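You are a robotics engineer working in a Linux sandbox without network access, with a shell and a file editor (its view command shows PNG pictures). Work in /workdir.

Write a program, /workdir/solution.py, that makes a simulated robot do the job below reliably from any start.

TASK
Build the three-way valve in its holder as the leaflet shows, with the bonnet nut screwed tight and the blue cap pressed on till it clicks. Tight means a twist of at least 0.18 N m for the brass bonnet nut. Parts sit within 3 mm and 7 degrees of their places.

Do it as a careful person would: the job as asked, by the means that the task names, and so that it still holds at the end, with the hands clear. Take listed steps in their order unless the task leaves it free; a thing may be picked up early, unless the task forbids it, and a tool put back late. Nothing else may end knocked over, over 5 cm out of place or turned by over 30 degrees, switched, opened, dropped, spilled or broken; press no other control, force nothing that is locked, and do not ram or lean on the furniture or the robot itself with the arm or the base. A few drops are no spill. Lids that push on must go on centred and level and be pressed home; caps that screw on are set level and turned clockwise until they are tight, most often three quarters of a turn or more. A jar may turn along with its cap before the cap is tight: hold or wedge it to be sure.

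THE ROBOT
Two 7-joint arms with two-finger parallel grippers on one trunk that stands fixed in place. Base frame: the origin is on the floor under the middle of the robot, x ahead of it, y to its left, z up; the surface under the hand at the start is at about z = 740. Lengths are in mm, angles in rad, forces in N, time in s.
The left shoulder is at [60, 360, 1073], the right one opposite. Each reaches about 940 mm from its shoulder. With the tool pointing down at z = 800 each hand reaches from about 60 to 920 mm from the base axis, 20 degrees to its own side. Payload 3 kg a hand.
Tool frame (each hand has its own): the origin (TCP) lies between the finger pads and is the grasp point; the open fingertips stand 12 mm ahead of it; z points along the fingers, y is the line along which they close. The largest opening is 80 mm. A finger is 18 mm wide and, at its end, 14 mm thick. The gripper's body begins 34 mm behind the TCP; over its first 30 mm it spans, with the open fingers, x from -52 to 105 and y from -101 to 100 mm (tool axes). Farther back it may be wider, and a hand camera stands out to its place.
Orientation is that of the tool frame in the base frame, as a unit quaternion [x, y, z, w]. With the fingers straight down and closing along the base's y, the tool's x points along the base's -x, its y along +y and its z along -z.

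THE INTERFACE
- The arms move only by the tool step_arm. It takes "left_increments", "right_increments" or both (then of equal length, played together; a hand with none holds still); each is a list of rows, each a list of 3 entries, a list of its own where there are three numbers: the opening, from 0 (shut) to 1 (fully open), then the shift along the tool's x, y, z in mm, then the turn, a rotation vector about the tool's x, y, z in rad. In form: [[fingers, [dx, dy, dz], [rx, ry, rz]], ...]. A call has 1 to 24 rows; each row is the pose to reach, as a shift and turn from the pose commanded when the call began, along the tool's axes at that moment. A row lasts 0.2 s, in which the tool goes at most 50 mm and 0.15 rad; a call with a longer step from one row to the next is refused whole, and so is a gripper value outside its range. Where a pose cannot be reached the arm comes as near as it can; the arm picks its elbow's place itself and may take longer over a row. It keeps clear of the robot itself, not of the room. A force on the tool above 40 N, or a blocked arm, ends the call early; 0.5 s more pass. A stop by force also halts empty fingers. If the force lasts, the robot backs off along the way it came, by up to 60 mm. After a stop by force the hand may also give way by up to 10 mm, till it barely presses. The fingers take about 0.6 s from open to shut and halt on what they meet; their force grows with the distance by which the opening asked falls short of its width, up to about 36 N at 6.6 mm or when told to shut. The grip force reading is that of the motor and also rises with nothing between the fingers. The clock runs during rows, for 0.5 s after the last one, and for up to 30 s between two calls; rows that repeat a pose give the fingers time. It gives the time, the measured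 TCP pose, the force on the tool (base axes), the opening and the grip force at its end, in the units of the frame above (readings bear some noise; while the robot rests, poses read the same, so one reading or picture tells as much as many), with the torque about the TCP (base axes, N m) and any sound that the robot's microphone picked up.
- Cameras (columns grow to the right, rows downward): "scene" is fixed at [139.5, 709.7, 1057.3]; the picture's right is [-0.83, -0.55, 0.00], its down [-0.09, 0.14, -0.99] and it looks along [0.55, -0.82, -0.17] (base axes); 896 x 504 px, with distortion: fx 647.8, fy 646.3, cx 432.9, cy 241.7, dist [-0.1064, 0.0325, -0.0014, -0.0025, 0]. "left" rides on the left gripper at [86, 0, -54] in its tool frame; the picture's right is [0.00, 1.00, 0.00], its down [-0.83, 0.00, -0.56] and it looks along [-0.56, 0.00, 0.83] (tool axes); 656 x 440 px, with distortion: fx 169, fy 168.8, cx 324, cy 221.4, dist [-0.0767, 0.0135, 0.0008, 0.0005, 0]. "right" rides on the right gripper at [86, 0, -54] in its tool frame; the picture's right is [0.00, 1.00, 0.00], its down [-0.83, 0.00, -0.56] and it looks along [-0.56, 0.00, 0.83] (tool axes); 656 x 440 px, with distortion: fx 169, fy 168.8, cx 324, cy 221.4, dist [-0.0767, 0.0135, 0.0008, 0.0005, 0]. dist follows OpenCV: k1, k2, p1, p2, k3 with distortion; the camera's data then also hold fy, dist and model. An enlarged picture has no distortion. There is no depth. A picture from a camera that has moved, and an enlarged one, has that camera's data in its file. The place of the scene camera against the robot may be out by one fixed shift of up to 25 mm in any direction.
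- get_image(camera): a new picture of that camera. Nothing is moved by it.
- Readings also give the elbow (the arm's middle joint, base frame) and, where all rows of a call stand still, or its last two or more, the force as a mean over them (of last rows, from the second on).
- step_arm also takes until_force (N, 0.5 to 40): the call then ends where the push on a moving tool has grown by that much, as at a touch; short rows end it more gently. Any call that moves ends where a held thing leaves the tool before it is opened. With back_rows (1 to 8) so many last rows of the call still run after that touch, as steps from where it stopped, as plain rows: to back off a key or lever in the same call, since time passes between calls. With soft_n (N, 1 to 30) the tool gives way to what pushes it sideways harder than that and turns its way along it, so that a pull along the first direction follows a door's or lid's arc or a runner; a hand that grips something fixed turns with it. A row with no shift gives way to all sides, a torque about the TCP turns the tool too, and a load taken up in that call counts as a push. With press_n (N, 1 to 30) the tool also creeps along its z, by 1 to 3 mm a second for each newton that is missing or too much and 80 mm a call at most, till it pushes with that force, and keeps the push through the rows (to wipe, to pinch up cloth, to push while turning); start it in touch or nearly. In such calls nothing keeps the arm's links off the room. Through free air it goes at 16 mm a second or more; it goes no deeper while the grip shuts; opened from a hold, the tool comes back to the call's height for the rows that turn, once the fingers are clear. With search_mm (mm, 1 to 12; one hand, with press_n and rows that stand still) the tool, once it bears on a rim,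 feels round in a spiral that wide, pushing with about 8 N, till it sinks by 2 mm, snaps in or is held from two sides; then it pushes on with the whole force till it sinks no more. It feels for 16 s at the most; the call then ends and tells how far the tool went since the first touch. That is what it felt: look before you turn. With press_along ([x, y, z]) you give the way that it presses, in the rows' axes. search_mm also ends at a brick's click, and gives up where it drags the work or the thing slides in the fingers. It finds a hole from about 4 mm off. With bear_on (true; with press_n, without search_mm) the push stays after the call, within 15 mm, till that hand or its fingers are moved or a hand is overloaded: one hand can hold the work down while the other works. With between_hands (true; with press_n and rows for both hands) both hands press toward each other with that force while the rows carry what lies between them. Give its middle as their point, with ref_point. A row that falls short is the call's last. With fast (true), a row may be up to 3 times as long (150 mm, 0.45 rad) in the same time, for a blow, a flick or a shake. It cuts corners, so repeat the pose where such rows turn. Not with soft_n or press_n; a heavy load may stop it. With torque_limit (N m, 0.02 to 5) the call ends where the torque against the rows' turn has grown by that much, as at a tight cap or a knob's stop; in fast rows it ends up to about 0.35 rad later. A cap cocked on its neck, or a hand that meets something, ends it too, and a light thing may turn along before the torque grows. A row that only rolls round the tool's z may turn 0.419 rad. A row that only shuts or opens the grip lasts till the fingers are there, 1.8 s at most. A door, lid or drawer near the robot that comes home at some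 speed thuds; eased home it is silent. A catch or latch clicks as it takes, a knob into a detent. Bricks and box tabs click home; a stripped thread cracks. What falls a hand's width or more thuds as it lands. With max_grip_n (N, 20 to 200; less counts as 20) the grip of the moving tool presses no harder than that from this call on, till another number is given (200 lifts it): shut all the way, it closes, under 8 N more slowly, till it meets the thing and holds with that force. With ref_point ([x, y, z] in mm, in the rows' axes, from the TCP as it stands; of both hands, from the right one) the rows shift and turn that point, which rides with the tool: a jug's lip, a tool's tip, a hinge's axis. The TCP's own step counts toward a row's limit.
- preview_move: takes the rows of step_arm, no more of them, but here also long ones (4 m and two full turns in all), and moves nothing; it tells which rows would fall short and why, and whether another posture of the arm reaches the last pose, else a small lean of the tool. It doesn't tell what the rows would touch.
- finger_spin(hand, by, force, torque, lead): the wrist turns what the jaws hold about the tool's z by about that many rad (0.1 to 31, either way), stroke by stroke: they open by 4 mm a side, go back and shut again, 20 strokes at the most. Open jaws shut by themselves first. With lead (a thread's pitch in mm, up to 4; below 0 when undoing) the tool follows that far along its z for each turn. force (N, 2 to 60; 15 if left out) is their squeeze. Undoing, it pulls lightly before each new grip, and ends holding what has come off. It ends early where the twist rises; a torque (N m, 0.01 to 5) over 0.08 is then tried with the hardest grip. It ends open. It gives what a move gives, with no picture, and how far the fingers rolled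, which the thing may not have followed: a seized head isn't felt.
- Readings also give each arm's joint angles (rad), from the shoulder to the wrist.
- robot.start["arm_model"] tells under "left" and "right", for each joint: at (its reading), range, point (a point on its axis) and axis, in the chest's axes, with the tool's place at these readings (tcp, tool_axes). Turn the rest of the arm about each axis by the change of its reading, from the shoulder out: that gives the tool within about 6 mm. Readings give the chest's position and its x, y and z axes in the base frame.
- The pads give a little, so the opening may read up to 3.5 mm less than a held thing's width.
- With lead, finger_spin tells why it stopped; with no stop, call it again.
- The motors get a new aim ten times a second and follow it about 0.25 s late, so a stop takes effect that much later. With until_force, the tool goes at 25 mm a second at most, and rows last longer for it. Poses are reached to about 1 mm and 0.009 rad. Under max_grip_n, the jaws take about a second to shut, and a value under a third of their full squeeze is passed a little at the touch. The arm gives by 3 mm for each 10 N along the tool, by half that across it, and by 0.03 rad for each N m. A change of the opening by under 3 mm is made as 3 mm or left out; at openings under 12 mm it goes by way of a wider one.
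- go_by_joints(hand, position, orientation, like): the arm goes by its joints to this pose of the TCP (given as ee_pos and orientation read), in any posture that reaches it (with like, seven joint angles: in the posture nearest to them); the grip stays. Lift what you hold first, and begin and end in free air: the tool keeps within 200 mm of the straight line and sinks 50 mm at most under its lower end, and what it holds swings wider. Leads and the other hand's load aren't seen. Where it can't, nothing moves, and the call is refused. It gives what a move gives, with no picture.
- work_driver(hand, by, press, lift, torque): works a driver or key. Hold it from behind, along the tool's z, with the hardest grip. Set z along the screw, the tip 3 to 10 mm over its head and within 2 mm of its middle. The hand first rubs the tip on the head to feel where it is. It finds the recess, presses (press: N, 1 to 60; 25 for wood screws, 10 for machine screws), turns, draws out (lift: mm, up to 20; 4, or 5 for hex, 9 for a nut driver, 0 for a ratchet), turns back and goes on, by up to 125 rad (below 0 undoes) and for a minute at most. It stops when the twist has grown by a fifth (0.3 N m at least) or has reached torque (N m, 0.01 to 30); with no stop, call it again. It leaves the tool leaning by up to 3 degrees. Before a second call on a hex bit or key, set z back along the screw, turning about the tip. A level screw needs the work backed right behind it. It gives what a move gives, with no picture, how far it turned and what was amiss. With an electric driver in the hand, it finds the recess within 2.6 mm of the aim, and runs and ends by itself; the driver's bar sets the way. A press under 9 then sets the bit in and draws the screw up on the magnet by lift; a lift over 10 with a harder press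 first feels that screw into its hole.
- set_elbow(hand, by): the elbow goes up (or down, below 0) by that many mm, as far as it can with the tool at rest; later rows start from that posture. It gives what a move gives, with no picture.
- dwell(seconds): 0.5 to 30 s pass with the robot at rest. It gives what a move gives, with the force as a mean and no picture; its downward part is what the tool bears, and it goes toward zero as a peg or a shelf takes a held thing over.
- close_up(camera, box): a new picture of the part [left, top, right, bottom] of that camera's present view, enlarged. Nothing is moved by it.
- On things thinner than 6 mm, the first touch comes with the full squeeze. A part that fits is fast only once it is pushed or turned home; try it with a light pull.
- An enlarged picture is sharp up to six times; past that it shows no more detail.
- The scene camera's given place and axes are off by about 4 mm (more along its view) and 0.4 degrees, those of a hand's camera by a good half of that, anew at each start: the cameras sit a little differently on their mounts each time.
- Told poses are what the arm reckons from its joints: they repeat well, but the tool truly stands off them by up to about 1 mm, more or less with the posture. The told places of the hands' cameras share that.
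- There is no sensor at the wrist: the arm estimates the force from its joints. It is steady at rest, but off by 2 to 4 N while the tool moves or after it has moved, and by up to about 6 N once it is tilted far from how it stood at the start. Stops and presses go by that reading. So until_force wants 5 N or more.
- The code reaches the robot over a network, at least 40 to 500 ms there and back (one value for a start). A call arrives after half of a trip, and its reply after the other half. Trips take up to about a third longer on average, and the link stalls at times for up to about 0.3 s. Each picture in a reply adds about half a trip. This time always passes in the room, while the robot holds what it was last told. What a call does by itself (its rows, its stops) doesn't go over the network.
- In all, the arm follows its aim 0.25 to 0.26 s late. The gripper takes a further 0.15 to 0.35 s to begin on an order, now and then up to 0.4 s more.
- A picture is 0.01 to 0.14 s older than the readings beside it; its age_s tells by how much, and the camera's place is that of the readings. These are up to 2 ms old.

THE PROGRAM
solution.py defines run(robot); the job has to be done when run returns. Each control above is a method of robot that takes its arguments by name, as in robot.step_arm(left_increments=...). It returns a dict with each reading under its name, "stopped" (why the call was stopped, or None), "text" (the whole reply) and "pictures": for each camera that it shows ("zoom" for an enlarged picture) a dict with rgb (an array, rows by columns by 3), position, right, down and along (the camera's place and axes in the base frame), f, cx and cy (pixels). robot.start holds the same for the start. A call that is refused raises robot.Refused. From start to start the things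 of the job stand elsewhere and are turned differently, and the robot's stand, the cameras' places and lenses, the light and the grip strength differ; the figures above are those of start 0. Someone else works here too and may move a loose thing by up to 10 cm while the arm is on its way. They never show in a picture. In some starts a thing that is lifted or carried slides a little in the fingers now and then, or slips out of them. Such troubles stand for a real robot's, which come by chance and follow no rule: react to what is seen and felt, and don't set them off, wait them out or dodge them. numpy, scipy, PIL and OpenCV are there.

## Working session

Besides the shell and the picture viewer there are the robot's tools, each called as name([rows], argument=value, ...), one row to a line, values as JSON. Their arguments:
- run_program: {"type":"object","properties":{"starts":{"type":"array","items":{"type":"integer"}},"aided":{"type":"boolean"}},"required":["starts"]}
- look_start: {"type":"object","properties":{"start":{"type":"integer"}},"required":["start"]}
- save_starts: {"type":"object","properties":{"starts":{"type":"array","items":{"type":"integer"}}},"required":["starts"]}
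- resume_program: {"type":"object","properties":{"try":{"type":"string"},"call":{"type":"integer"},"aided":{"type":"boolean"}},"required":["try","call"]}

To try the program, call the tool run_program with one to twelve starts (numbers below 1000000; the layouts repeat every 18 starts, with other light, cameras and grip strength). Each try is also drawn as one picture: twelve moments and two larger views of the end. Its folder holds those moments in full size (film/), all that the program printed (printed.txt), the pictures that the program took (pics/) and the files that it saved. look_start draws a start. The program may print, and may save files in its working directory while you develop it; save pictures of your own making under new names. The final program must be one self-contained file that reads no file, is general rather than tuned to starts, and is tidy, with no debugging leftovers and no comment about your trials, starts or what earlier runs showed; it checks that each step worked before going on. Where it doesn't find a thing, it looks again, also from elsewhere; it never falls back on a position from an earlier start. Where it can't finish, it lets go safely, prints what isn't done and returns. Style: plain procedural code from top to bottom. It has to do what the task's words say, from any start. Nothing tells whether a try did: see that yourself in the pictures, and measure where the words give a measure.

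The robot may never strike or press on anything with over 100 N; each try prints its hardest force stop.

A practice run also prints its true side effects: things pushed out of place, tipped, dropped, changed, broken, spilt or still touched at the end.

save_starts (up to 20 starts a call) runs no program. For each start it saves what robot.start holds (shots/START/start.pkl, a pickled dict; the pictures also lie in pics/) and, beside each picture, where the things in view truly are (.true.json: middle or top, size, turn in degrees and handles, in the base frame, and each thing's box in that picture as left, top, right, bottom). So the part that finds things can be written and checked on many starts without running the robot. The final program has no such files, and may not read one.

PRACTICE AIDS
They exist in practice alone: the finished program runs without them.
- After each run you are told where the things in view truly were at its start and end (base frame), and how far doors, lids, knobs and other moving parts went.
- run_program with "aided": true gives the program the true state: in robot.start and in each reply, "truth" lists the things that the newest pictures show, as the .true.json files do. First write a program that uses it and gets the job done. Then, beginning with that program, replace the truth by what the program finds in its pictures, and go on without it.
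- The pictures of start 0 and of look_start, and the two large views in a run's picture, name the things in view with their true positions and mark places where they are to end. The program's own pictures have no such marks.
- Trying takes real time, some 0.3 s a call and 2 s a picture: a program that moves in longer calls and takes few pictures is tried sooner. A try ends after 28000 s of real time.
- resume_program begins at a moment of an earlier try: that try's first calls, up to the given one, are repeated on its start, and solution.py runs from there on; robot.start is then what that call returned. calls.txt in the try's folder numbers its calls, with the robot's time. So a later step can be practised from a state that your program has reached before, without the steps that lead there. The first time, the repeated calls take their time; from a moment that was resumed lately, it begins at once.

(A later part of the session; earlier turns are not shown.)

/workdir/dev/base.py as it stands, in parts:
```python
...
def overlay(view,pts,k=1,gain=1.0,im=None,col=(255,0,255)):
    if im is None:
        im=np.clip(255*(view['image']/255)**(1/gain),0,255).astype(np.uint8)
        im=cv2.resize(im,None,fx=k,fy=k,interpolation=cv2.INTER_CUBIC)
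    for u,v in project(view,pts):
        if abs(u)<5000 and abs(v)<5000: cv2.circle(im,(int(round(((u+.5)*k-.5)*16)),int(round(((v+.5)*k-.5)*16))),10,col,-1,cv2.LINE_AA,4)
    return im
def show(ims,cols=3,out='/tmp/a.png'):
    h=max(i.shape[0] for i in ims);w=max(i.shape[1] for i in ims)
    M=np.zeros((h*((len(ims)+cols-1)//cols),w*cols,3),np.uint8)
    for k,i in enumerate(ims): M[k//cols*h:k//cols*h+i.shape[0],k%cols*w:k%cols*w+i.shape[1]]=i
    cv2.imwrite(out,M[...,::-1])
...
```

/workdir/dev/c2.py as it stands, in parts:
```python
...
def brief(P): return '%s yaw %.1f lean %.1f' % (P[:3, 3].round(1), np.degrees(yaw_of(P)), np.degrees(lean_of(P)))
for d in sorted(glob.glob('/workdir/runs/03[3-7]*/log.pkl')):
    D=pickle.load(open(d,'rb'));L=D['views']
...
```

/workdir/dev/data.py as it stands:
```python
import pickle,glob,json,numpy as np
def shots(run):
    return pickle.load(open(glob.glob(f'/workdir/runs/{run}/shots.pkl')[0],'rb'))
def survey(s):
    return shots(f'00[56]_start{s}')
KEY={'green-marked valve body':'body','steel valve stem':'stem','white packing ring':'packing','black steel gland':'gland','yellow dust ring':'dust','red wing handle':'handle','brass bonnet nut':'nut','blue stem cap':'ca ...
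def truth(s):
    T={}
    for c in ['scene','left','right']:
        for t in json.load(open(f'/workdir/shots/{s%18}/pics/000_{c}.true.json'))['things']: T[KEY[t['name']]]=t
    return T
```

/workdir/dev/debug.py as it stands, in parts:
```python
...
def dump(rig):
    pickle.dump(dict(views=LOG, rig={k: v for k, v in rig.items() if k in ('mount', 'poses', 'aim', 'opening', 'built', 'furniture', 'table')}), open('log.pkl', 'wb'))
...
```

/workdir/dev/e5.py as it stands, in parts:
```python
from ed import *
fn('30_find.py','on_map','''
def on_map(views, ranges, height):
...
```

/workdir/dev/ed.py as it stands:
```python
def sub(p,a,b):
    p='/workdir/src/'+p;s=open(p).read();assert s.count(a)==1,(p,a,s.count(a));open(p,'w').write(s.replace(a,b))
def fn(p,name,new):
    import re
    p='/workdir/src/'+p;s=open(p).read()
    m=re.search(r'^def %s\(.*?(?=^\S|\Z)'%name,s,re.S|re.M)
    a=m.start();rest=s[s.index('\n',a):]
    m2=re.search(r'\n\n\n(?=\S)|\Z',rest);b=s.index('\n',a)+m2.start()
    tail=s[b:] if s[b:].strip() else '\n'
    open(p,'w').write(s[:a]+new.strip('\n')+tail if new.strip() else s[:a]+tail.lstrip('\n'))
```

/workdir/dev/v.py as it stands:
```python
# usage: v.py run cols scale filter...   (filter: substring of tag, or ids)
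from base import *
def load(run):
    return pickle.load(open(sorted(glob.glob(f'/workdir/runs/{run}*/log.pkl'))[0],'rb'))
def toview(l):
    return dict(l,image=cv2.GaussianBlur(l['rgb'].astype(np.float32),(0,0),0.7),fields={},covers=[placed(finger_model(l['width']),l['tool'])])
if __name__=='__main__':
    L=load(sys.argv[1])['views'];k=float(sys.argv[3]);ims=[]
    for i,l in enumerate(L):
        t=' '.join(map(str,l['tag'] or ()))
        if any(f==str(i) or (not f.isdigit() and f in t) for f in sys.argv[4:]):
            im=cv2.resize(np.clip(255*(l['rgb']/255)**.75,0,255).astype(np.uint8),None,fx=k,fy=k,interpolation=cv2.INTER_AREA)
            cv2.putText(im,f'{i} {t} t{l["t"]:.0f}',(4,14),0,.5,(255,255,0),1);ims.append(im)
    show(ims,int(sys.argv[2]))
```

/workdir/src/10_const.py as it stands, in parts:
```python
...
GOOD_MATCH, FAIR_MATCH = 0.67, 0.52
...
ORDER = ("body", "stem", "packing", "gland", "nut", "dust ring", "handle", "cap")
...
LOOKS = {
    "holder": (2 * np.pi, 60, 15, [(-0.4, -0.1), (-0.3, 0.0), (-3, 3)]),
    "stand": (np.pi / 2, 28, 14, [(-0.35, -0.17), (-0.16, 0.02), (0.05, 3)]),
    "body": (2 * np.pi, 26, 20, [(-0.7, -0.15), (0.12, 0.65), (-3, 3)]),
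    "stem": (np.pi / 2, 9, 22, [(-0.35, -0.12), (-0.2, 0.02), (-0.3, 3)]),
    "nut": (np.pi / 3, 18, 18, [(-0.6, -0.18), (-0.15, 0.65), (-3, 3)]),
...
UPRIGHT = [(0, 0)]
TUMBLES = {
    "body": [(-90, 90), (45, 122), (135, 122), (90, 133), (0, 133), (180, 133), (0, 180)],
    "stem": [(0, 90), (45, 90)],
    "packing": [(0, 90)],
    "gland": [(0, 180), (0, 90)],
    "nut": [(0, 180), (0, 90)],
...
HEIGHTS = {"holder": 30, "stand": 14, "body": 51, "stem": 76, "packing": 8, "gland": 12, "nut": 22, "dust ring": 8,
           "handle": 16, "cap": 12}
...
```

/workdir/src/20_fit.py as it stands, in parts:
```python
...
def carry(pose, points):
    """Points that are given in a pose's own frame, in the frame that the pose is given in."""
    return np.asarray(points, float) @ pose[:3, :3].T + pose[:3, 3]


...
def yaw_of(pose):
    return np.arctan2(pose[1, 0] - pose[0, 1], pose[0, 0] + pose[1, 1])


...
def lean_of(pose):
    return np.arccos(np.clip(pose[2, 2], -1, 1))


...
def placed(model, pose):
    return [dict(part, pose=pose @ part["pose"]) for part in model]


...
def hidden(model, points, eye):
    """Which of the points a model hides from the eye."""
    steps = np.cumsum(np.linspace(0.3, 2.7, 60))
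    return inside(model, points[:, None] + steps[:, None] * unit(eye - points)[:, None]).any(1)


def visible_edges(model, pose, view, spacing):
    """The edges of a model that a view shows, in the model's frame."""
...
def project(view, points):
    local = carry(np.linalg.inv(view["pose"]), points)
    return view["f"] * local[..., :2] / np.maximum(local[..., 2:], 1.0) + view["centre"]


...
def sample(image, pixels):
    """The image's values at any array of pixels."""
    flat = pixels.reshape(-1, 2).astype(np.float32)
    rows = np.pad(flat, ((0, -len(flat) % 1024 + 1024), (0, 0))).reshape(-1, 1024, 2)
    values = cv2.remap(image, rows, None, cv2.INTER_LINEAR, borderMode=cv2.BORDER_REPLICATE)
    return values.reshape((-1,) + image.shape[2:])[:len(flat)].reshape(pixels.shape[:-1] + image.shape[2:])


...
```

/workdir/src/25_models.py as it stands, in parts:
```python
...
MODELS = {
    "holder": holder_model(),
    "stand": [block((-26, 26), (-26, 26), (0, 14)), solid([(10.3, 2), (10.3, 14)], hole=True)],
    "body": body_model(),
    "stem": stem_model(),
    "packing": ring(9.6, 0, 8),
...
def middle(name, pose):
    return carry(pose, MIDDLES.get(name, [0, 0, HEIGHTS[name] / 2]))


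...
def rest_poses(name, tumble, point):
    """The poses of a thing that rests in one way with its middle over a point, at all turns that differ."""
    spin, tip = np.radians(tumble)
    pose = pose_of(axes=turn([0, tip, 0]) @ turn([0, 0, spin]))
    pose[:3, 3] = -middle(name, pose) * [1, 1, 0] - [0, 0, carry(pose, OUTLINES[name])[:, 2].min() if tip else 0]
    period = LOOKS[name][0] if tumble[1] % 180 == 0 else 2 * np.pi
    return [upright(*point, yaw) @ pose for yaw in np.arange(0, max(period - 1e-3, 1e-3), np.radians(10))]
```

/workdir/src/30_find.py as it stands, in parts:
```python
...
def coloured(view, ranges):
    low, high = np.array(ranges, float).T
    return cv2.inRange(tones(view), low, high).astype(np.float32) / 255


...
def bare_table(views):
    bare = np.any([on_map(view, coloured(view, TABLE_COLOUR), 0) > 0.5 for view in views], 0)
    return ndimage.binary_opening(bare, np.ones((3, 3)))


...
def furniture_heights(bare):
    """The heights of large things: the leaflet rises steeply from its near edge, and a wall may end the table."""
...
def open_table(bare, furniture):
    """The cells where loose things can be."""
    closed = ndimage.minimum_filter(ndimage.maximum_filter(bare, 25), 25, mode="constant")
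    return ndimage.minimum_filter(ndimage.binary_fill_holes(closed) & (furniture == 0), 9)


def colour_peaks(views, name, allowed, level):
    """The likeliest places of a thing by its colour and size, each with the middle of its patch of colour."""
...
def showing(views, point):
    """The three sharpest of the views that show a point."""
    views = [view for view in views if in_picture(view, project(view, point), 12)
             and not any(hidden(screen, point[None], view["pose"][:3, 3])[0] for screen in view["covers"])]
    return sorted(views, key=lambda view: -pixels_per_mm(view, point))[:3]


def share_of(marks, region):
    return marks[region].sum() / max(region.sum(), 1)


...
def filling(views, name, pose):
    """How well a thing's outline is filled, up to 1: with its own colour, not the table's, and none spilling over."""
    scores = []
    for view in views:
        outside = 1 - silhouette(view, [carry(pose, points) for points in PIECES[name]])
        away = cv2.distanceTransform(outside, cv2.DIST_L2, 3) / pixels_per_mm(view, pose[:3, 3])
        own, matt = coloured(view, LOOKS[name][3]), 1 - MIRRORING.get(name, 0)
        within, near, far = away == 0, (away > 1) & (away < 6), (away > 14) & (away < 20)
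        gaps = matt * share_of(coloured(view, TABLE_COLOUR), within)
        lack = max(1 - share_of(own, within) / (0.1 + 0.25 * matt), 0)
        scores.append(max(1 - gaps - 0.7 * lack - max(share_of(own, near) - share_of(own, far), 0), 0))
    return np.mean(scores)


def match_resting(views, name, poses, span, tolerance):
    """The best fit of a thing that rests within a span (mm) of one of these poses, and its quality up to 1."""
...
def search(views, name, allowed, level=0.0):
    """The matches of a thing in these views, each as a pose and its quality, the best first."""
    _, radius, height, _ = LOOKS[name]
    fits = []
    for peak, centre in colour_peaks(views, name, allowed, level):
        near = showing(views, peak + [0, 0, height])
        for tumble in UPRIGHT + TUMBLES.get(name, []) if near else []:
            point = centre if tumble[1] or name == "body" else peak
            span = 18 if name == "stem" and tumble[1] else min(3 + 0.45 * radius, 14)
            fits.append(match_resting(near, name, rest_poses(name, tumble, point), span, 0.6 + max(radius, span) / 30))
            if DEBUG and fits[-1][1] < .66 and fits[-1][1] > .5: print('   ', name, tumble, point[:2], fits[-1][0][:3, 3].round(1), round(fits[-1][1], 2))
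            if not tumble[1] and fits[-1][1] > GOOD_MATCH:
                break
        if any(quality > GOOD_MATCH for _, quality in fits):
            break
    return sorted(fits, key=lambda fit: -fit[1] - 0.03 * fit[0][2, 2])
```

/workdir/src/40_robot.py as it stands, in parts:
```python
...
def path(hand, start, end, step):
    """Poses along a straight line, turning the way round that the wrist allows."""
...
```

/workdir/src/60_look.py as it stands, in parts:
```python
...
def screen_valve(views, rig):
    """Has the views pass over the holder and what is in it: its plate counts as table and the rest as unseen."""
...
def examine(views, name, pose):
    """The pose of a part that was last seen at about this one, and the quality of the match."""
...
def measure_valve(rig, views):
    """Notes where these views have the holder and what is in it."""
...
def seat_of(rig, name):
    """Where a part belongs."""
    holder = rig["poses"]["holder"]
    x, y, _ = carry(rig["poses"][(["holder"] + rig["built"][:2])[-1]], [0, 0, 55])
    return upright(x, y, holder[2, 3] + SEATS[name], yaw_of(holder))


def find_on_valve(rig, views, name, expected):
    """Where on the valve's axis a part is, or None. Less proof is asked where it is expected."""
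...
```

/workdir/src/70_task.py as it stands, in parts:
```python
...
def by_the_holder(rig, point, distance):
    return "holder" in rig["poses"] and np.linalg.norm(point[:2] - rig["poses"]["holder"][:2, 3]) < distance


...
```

View /tmp/a.png

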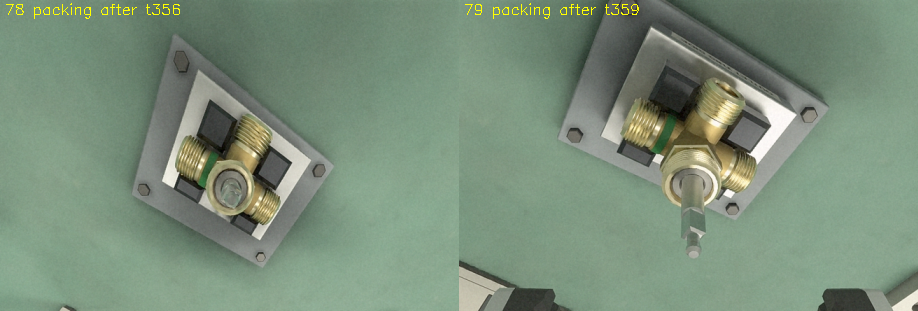

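```bash
cd /workdir/dev; export OMP_NUM_THREADS=1 OPENBLAS_NUM_THREADS=1; cat > c4.py <<'E'
from v import *
import base,time
def brief(P): return '%s yaw %.1f lean %.1f' % (P[:3, 3].round(1), np.degrees(yaw_of(P)), np.degrees(lean_of(P)))
ims=[]
for run,name in (('041_start112','stem'),('041_start114','packing')):
    L=load(run)['views']
    ids=[i for i,l in enumerate(L) if l['tag'] is None and l['rgb'].shape[1]>0 and l['f']<700][:16]
    views=[toview(L[i]) for i in ids]
    bare=bare_table(views);fur=furniture_heights(bare);table=open_table(bare,fur)
    P=L[ids[-1]+1]['poses']
    print(run,ids,{k:v[:2,3].round() for k,v in P.items()})
    for peak,centre in colour_peaks(views,name,table,0):
        near=showing(views,peak+[0,0,LOOKS[name][2]])
        out=[]
        for tumble in UPRIGHT+TUMBLES[name]:
            radius=LOOKS[name][1]
            point = centre if tumble[1] else peak
            span = 18 if name == "stem" and tumble[1] else min(3 + 0.45 * radius, 14)
            p,q=match_resting(near, name, rest_poses(name, tumble, point), span, 0.6 + max(radius, span) / 30)
            out.append((tumble,round(q,2),round(filling(near,name,p),2)))
            if q>.6:
                v=near[0];im=overlay(v,carry(p,visible_edges(MODELS[name],p,v,1.5)[0]),3,1.3);u=(project(v,middle(name,p))*3).astype(int)
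                im=np.pad(im,((150,150),(150,150),(0,0)));ims.append(im[u[1]:u[1]+300,u[0]:u[0]+300])
        print('  ',peak[:2],len(near),out)
show(ims,5)
E
python3 c4.py
```

```text
041_start112 [6, 7, 8, 9, 10, 11, 12, 13, 14, 15, 16, 17, 18, 19, 20, 21] {'holder': array([650.,  19.]), 'stand': array([700., 299.]), 'body': array([784., 330.]), 'stem': array([ 726., -628.]), 'nut': array([565., -91.]), 'handle': array([ 586., -261.]), 'gland': array([ 811., -108.]), 'dust ring': array([ 806., -226.]), 'packing': array([823., -20.]), 'cap': array([ 722., -182.])}
   [ 546. -616.] 1 [((0, 0), np.float64(0.54), np.float64(0.72)), ((0, 90), np.float64(0.2), np.float64(0.11)), ((45, 90), np.float64(0.23), np.float64(0.1))]
   [ 774. -616.] 1 [((0, 0), np.float64(0.54), np.float64(0.74)), ((0, 90), np.float64(0.22), np.float64(0.14)), ((45, 90), np.float64(0.68), np.float64(0.88))]
   [792. 104.] 2 [((0, 0), np.float64(0.75), np.float64(0.82)), ((0, 90), np.float64(0.41), np.float64(0.56)), ((45, 90), np.float64(0.41), np.float64(0.56))]
   [688.  60.] 3 [((0, 0), np.float64(0.48), np.float64(0.79)), ((0, 90), np.float64(0.52), np.float64(0.76)), ((45, 90), np.float64(0.54), np.float64(0.77))]
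   [684. 280.] 3 [((0, 0), np.float64(0.46), np.float64(0.67)), ((0, 90), np.float64(0.55), np.float64(0.8)), ((45, 90), np.float64(0.55), np.float64(0.8))]
041_start114 [6, 7, 8, 9, 10, 11, 12, 13, 14, 15, 16, 17, 18, 19, 20, 21] {'holder': array([550., -82.]), 'stand': array([600., 200.]), 'body': array([425., 185.]), 'stem': array([679., 115.]), 'nut': array([ 589., -215.]), 'handle': array([ 666., -155.]), 'gland': array([557., 315.]), 'dust ring': array([471.,  27.]), 'packing': array([ 760., -376.]), 'cap': array([ 596., -272.])}
   [ 754. -372.] 1 [((0, 0), np.float64(0.53), np.float64(0.8)), ((0, 90), np.float64(0.68), np.float64(0.88))]
   [584. 216.] 3 [((0, 0), np.float64(0.51), np.float64(0.87)), ((0, 90), np.float64(0.59), np.float64(0.81))]
   [618. 214.] 3 [((0, 0), np.float64(0.46), np.float64(0.78)), ((0, 90), np.float64(0.6), np.float64(0.82))]
   [766. 138.] 2 [((0, 0), np.float64(0.72), np.float64(0.92)), ((0, 90), np.float64(0.5), np.float64(0.54))]
   [592. -92.] 3 [((0, 0), np.float64(0.46), np.float64(0.74)), ((0, 90), np.float64(0.5), np.float64(0.69))]
```

View /tmp/a.png

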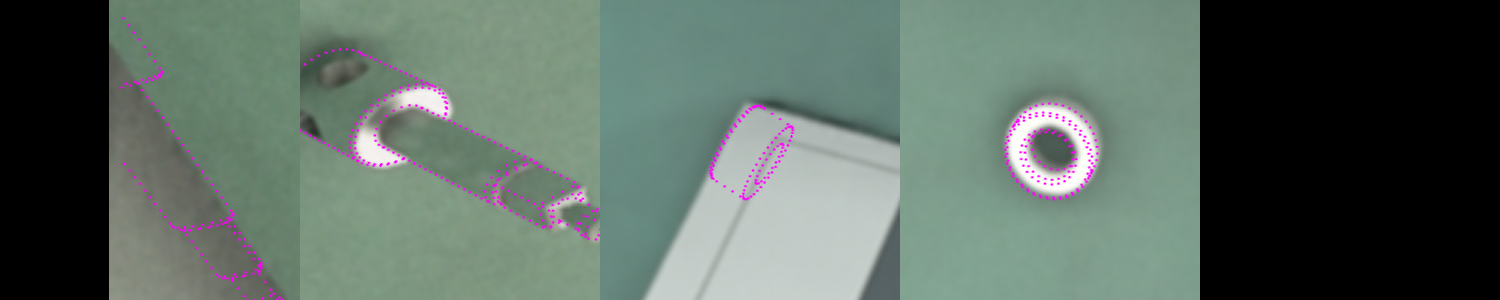

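```bash
cd /workdir; grep -n -B6 -A12 "Mishap: the packing" runs/041_start114/printed.txt | cut -c1-150;  grep -n -B4 -A8 "Mishap: the gland" runs/041_start112/printed.txt | cut -c1-150; grep -h -E "^t[0-9]+ .* table " runs/03[4-6]*/printed.txt runs/04*/printed.txt | awk '{n=$2; if(n=="dust")n="dust"; q=$NF; l=$(NF-1); print n, (l>20?"lying":"up"), q}' | sort | awk '{k=$1" "$2; a[k]=a[k]" "$3} END{for(k in a) print k":", a[k]}' | cut -c1-200
```

```text
1-calib left [ 2.6 -1.2 -4.6] 0.91
2-calib right [-1.7  0.8  1. ] 0.96
3-    packing (0, 0) [ 754. -372.] [ 757.6 -375.2  740. ] 0.53
4-survey packing [ 760.1 -375.9  749.6] yaw -128.7 lean 89.9 0.68
5-  rests [(0.64, 89), (0.44, 0)]
6-t86 packing right FETCH tilt 34 yaw 11 table [ 762.1 -375.   750.1] yaw -108.5 lean 88.8 0.64
7:Mishap: the packing can't be seen or got at where it was thought to be.
8-  posture right (480, -210, 1000) [0.134, -0.211, 0.208, 2.499, 0.061, 0.848, 0.297]
9-       -> [0.304, -0.209, 0.038, 2.503, 0.014, 0.846, 0.332]
10-  posture right (380, -410, 1000) [0.073, -0.644, -0.239, 2.855, -0.182, 0.925, -0.014]
11-       -> [-0.148, -0.623, -0.007, 2.854, -0.007, 0.911, -0.152]
12-    packing (0, 0) [ 754. -372.] [ 757.6 -375.2  740. ] 0.54
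13-  rests [(0.81, 0), (0.67, 0), (0.67, 0), (0.62, 0)]
14-t149 body left direct tilt 0 yaw -55 table [424.9 185.4 740.4] yaw -84.3 lean 0.0 0.81
15-  valve [549.  -80.2 739.5] yaw -90.2 lean 0.0 0.89
16-  held body [ 0.6 -0.  43.3] same [ 0.9  0.2 43.3] 0.61 slid [ 1.1  0.1 43.1] [ 0.2 -0.   0.2] 0.6
17-  t176 l {'until_force': 9} [550.5, -81.4, 813.7] F [-0.7, 1.3, -2.3] w 27.8 ['stopped in row 14 (left hand): touch']
18-  lowered body short 0.2 off [ 0.3 -0.7]
19-  valve [549.3 -80.1 739.4] yaw -90.2 lean 0.0 0.79
62-  valve [650.4  19.8 738.9] yaw -90.0 lean 0.0 0.76
63-  on valve packing [-0.1  0.1 -0.5] yaw -0.0 lean 0.0 [0.73]
64-  rests [(0.14, 89), (0.14, 0), (0.13, 180)]
65-t365 gland right direct tilt 0 yaw 20 table [ 748.9 -116.4  740. ] yaw 0.0 lean 0.0 0.14
66:Mishap: the gland can't be seen or got at where it was thought to be.
67-  valve [650.3  19.9 739.4] yaw -90.1 lean 0.0 0.72
68-  on valve gland [ 1.1 -1.   2.2] yaw -0.0 lean 0.3 [0.48, 0.53, 0.36, 0.32, 0.31, 0.33, 0.31, 0.3]
69-  J5 left [-0.098, 0.756, 0.827, 1.7, -0.654, 0.99, -2.498] [613.7, -12.4, 899.4]
70-round gland [ 51.8 -40.6  25.2] yaw -93.1 lean 90.1 0.2
71-  posture left (750, 210, 1030) [0.031, 0.538, 0.237, 1.428, -0.129, 1.192, 0.284]
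72-       -> [0.206, 0.531, 0.009, 1.422, -0.003, 1.187, 0.216]
73-  posture left (380, 430, 1000) [-0.005, -0.625, -0.222, 2.843, -0.169, 0.918, -0.082]
74-       -> [-0.288, -0.611, 0.082, 2.845, 0.054, 0.906, -0.255]
packing up:  0.72 0.73 0.73 0.74 0.75 0.76 0.76 0.78 0.78 0.78 0.79 0.79 0.79 0.8 0.8 0.8 0.81 0.81 0.81 0.82 0.82 0.82 0.83 0.83 0.83 0.84 0.85 0.86 0.86 0.87 0.88 0.88 0.88 0.95
dust up:  0.77 0.81 0.81 0.82 0.82 0.84 0.84 0.85 0.85 0.86 0.87 0.88 0.89 0.89 0.89 0.9 0.9 0.9 0.91 0.91 0.92 0.92 0.92 0.92 0.93 0.94 0.94 0.94 0.95 0.95
packing lying:  0.64
cap up:  0.83 0.88 0.89 0.89 0.92 0.93 0.93 0.94 0.94 0.94 0.94 0.95 0.95 0.95 0.96 0.96 0.96 0.96 0.96 0.97 0.97 0.97 0.97 0.97 0.98 0.98 0.98 0.98 0.98
gland lying:  0.06 0.74 0.76 0.76 0.83
stem up:  0.7 0.73 0.73 0.74 0.74 0.74 0.74 0.74 0.74 0.74 0.75 0.75 0.75 0.75 0.75 0.75 0.75 0.76 0.76 0.76 0.76 0.76 0.77 0.77 0.77 0.77 0.77 0.78 0.78 0.79 0.79 0.79 0.79 0.79 0.79 0.8 0.8 0.8 0.8 
nut up:  0.84 0.84 0.85 0.85 0.86 0.87 0.87 0.88 0.88 0.89 0.89 0.9 0.9 0.9 0.91 0.91 0.91 0.92 0.92 0.92 0.92 0.93 0.93 0.93 0.93 0.93 0.94 0.94 0.94 0.94 0.94 0.95
body up:  0.05 0.71 0.73 0.74 0.77 0.78 0.79 0.79 0.79 0.8 0.8 0.81 0.81 0.81 0.81 0.82 0.82 0.82 0.82 0.82 0.83 0.84 0.84 0.84 0.84 0.84 0.85 0.85
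gland up:  0.14 0.72 0.74 0.77 0.79 0.81 0.81 0.81 0.82 0.82 0.82 0.83 0.83 0.83 0.84 0.86 0.86 0.86 0.86 0.86 0.86 0.86 0.86 0.86 0.88 0.88 0.88 0.88 0.88 0.88 0.88 0.89 0.89 0.89 0.9 0.91
handle up:  0.82 0.83 0.83 0.83 0.84 0.84 0.84 0.84 0.85 0.85 0.86 0.86 0.86 0.86 0.86 0.86 0.86 0.86 0.86 0.87 0.87 0.87 0.88 0.88 0.88 0.88 0.89 0.89 0.9 0.91
```

```bash
cd /workdir; python3 - <<'E'
import sys;sys.path.insert(0,'dev')
from ed import *
sub('30_find.py','''        if any(quality > GOOD_MATCH for _, quality in fits):
''','''        if any(quality > GOOD_MATCH + 0.1 * (lean_of(pose) > 0.3) for pose, quality in fits):
''')
E
cd dev; export OMP_NUM_THREADS=1 OPENBLAS_NUM_THREADS=1; cat > c5.py <<'E'
from v import *
import base
res=[]
def own_share(views,name,pose):
    r=(LOOKS[name][1]+5.5)/2 if name not in('handle','cap') else {'handle':8,'cap':5}[name]
    a=np.arange(24)*np.pi/12
    z={'handle':12}.get(name,HEIGHTS[name])
    pts=carry(pose,np.stack([r*np.cos(a),r*np.sin(a),0*a+z],1));vals=[]
    for v in views:
        ok=~np.any([hidden(c,pts,v['pose'][:3,3]) for c in v['covers']],0)
        vals+=list(sample(coloured(v,LOOKS[name][3]),project(v,pts[ok])))
    return np.mean(vals) if vals else 0
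for d in sorted(glob.glob('/workdir/runs/03[3-7]*/log.pkl')+glob.glob('/workdir/runs/04*/log.pkl')):
    D=pickle.load(open(d,'rb'));L=D['views']
    if len(D['rig']['built'])<8: continue
    fix=lambda n:'dust ring' if n=='dust' else n
    P={fix(k):v for k,v in D['rig']['poses'].items()}
    last={}
    for i,l in enumerate(L):
        if l['tag'] and l['tag'][-1]=='after' and L[i-1]['tag']==l['tag']: last.setdefault(fix(l['tag'][0]),[]).append(i)
    for k,prev in enumerate(ORDER):
        if len(last.get(prev,[]))!=1: continue
        i=last[prev][0]
        for name,present in ((prev,1),)+(((ORDER[k+1],0),) if k<7 else ()):
            views=[toview(L[j]) for j in (i-1,i)]
            built=list(ORDER[:ORDER.index(name)])
            rig=dict(poses={n:P[n] for n in ['holder']+built},built=built,heights={})
            try: measure_valve(rig,views)
            except Trouble: continue
            rec=[];old=base.refine
            def spy(*a):
                r=old(*a);rec.append(r);return r
            base.refine=spy
            find_on_valve(rig,views,name,False)
            base.refine=old
            pose,share=max(rec,key=lambda f:f[1])
            vs=[dict(v,covers=v['covers']+[placed(MODELS['stem'],P['stem'])]) for v in views]
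            own=own_share(vs,name,pose) if name not in('body','stem') else 0
            res.append((d.split('/')[-2],name,present,share,own,pose[2,3]-seat_of(rig,name)[2,3]))
pickle.dump(res,open('/tmp/c5.pkl','wb'))
for n in ORDER:
    for p in (1,0):
        r=[x for x in res if x[1]==n and x[2]==p]
        if r:
            s=np.sort([x[3] for x in r]);o=np.sort([x[4] for x in r])
            print(n,'present' if p else 'absent',len(r),'share',(s[:4] if p else s[-4:]).round(2),'own',(o[:4] if p else o[-4:]).round(2))
E
time python3 c5.py
```

```text
Still running in the background as job /tmp/bash_jobs.1000/fd4711a0d954 (pid 6283).
```

```bash
cat /tmp/bash_jobs.1000/fd4711a0d954/stdout /tmp/bash_jobs.1000/fd4711a0d954/stderr
```

```text
body present 31 share [0.58 0.59 0.62 0.65] own [0 0 0 0]
stem present 30 share [0.55 0.59 0.64 0.66] own [0 0 0 0]
stem absent 31 share [0.35 0.35 0.36 0.38] own [0 0 0 0]
packing present 29 share [0.65 0.69 0.71 0.72] own [0.4  0.5  0.57 0.59]
packing absent 30 share [0.58 0.58 0.59 0.6 ] own [0.45 0.45 0.48 0.48]
gland present 26 share [0.69 0.7  0.72 0.74] own [0.86 0.91 0.95 0.96]
gland absent 29 share [0.52 0.52 0.53 0.55] own [0.11 0.12 0.13 0.15]
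nut present 23 share [0.67 0.72 0.8  0.83] own [0.64 0.74 0.78 0.8 ]
nut absent 26 share [0.38 0.38 0.4  0.42] own [0.41 0.42 0.42 0.45]
dust ring present 30 share [0.68 0.7  0.7  0.71] own [0.55 0.71 0.72 0.77]
dust ring absent 23 share [0.28 0.3  0.32 0.34] own [0. 0. 0. 0.]
handle present 30 share [0.64 0.66 0.7  0.7 ] own [0.89 0.91 0.96 0.98]
handle absent 30 share [0.35 0.36 0.36 0.37] own [0. 0. 0. 0.]
cap present 28 share [0.6  0.85 0.87 0.88] own [1. 1. 1. 1.]
cap absent 30 share [0.42 0.43 0.43 0.45] own [0. 0. 0. 0.]

real	12m22.445s
user	12m16.091s
sys	0m4.088s
```

```bash
cd /workdir; grep -E "^t[0-9]+ (stem|packing|gland) .* table .* lean (8|9)[0-9]\.[0-9] " runs/0[234]*/printed.txt | awk '{print $1,$2,$NF}' | tr '\n' ';' | cut -c1-2500; python3 - <<'E'
import sys;sys.path.insert(0,'dev')
from ed import *
sub('30_find.py','''        scores.append(max(1 - gaps - 0.7 * lack - max(share_of(own, near) - share_of(own, far), 0), 0))
''','''        spill = max(share_of(own, near) - backdrop * share_of(own, far), 0)
        scores.append(max(1 - gaps - 0.7 * lack - spill, 0))
''')
sub('30_find.py','''    """How well a thing's outline is filled, up to 1: with its own colour, not the table's, and none spilling over."""
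    scores = []
''','''    """How well a thing's outline is filled, up to 1: with its own colour, not the table's, and none spilling over.

    A thing that stands may have a backdrop of its own colour; one that lies is seen mostly against the table.
    """
    scores, backdrop = [], 1 if lean_of(pose) < 0.3 else 0.3
''')
E
cd dev; export OMP_NUM_THREADS=1 OPENBLAS_NUM_THREADS=1; python3 c4.py | sed 's/np.float64//g'; cat > c6.py <<'E'
from v import *
import re
for d in sorted(glob.glob('/workdir/runs/0[234]*/printed.txt')):
    rows=[l.split() for l in open(d) if re.match(r't\d+ (stem|packing|gland) .* table .* lean (8|9)\d\.\d ',l) and float(l.split()[-1])>.5]
    if not rows: continue
    try: L=pickle.load(open(d.replace('printed.txt','log.pkl'),'rb'))['views']
    except Exception: continue
    for r in rows:
        t,name=float(r[0][1:]),r[1]
        i=min(range(len(L)),key=lambda i:abs(L[i]['t']-t))
        if name not in L[i]['poses']: continue
        views=[toview(L[j]) for j in (i-1,i)];pose=L[i]['poses'][name]
        rig=dict(poses=L[i]['poses'],built=list(ORDER[:ORDER.index(name)]))
        near=by_the_holder(rig,middle(name,pose),120)
        if near and all(n in rig['poses'] for n in rig['built']): screen_valve(views,rig)
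        p,q=examine(views,name,pose)
        print(d.split('/')[-2],name,'was',r[-1],'now %.2f'%q,'lean %.0f'%np.degrees(lean_of(p)),p[:3,3].round(),'near holder' if near else '',flush=True)
E
timeout 550 python3 c6.py
```

```text
runs/026_start6/printed.txt:t352 gland 0.37;runs/027_start3/printed.txt:t490 stem 0.37;runs/028_start3/printed.txt:t858 stem 0.79;runs/028_start3/printed.txt:t888 stem 0.76;runs/028_start3/printed.txt:t1057 stem 0.71;runs/034_start52/printed.txt:t639 gland 0.06;runs/037_start3/printed.txt:t404 stem 0.74;runs/041_start114/printed.txt:t86 packing 0.64;
041_start112 [6, 7, 8, 9, 10, 11, 12, 13, 14, 15, 16, 17, 18, 19, 20, 21] {'holder': array([650.,  19.]), 'stand': array([700., 299.]), 'body': array([784., 330.]), 'stem': array([ 726., -628.]), 'nut': array([565., -91.]), 'handle': array([ 586., -261.]), 'gland': array([ 811., -108.]), 'dust ring': array([ 806., -226.]), 'packing': array([823., -20.]), 'cap': array([ 722., -182.])}
   [ 546. -616.] 1 [((0, 0), (0.54), (0.72)), ((0, 90), (0.14), (0.0)), ((45, 90), (0.18), (0.0))]
   [ 774. -616.] 1 [((0, 0), (0.54), (0.74)), ((0, 90), (0.15), (0.0)), ((45, 90), (0.56), (0.64))]
   [792. 104.] 2 [((0, 0), (0.75), (0.82)), ((0, 90), (0.41), (0.56)), ((45, 90), (0.41), (0.56))]
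   [688.  60.] 3 [((0, 0), (0.48), (0.79)), ((0, 90), (0.37), (0.45)), ((45, 90), (0.38), (0.45))]
   [684. 280.] 3 [((0, 0), (0.46), (0.67)), ((0, 90), (0.5), (0.7)), ((45, 90), (0.5), (0.7))]
041_start114 [6, 7, 8, 9, 10, 11, 12, 13, 14, 15, 16, 17, 18, 19, 20, 21] {'holder': array([550., -82.]), 'stand': array([600., 200.]), 'body': array([425., 185.]), 'stem': array([679., 115.]), 'nut': array([ 589., -215.]), 'handle': array([ 666., -155.]), 'gland': array([557., 315.]), 'dust ring': array([471.,  27.]), 'packing': array([ 760., -376.]), 'cap': array([ 596., -272.])}
   [ 754. -372.] 1 [((0, 0), (0.53), (0.8)), ((0, 90), (0.54), (0.61))]
   [584. 216.] 3 [((0, 0), (0.51), (0.87)), ((0, 90), (0.44), (0.51))]
   [618. 214.] 3 [((0, 0), (0.46), (0.78)), ((0, 90), (0.49), (0.6))]
   [766. 138.] 2 [((0, 0), (0.72), (0.92)), ((0, 90), (0.5), (0.54))]
   [592. -92.] 3 [((0, 0), (0.46), (0.74)), ((0, 90), (0.45), (0.6))]
028_start3 stem was 0.79 now 0.79 lean 89 [568. -57. 750.] near holder
028_start3 stem was 0.76 now 0.76 lean 89 [449.  54. 750.] 
028_start3 stem was 0.71 now 0.71 lean 92 [619.  99. 750.] 
037_start3 stem was 0.74 now 0.74 lean 89 [ 616. -490.  750.] 
041_start114 packing was 0.64 now 0.50 lean 89 [ 762. -375.  750.] 
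```

```bash
cd /workdir; python3 dev/final.py; python3 -m py_compile solution.py; free -m | head -2
```

```text
1746 lines 81561 chars
               total        used        free      shared  buff/cache   available
Mem:            3984         395        2676          13        1161        3589
```

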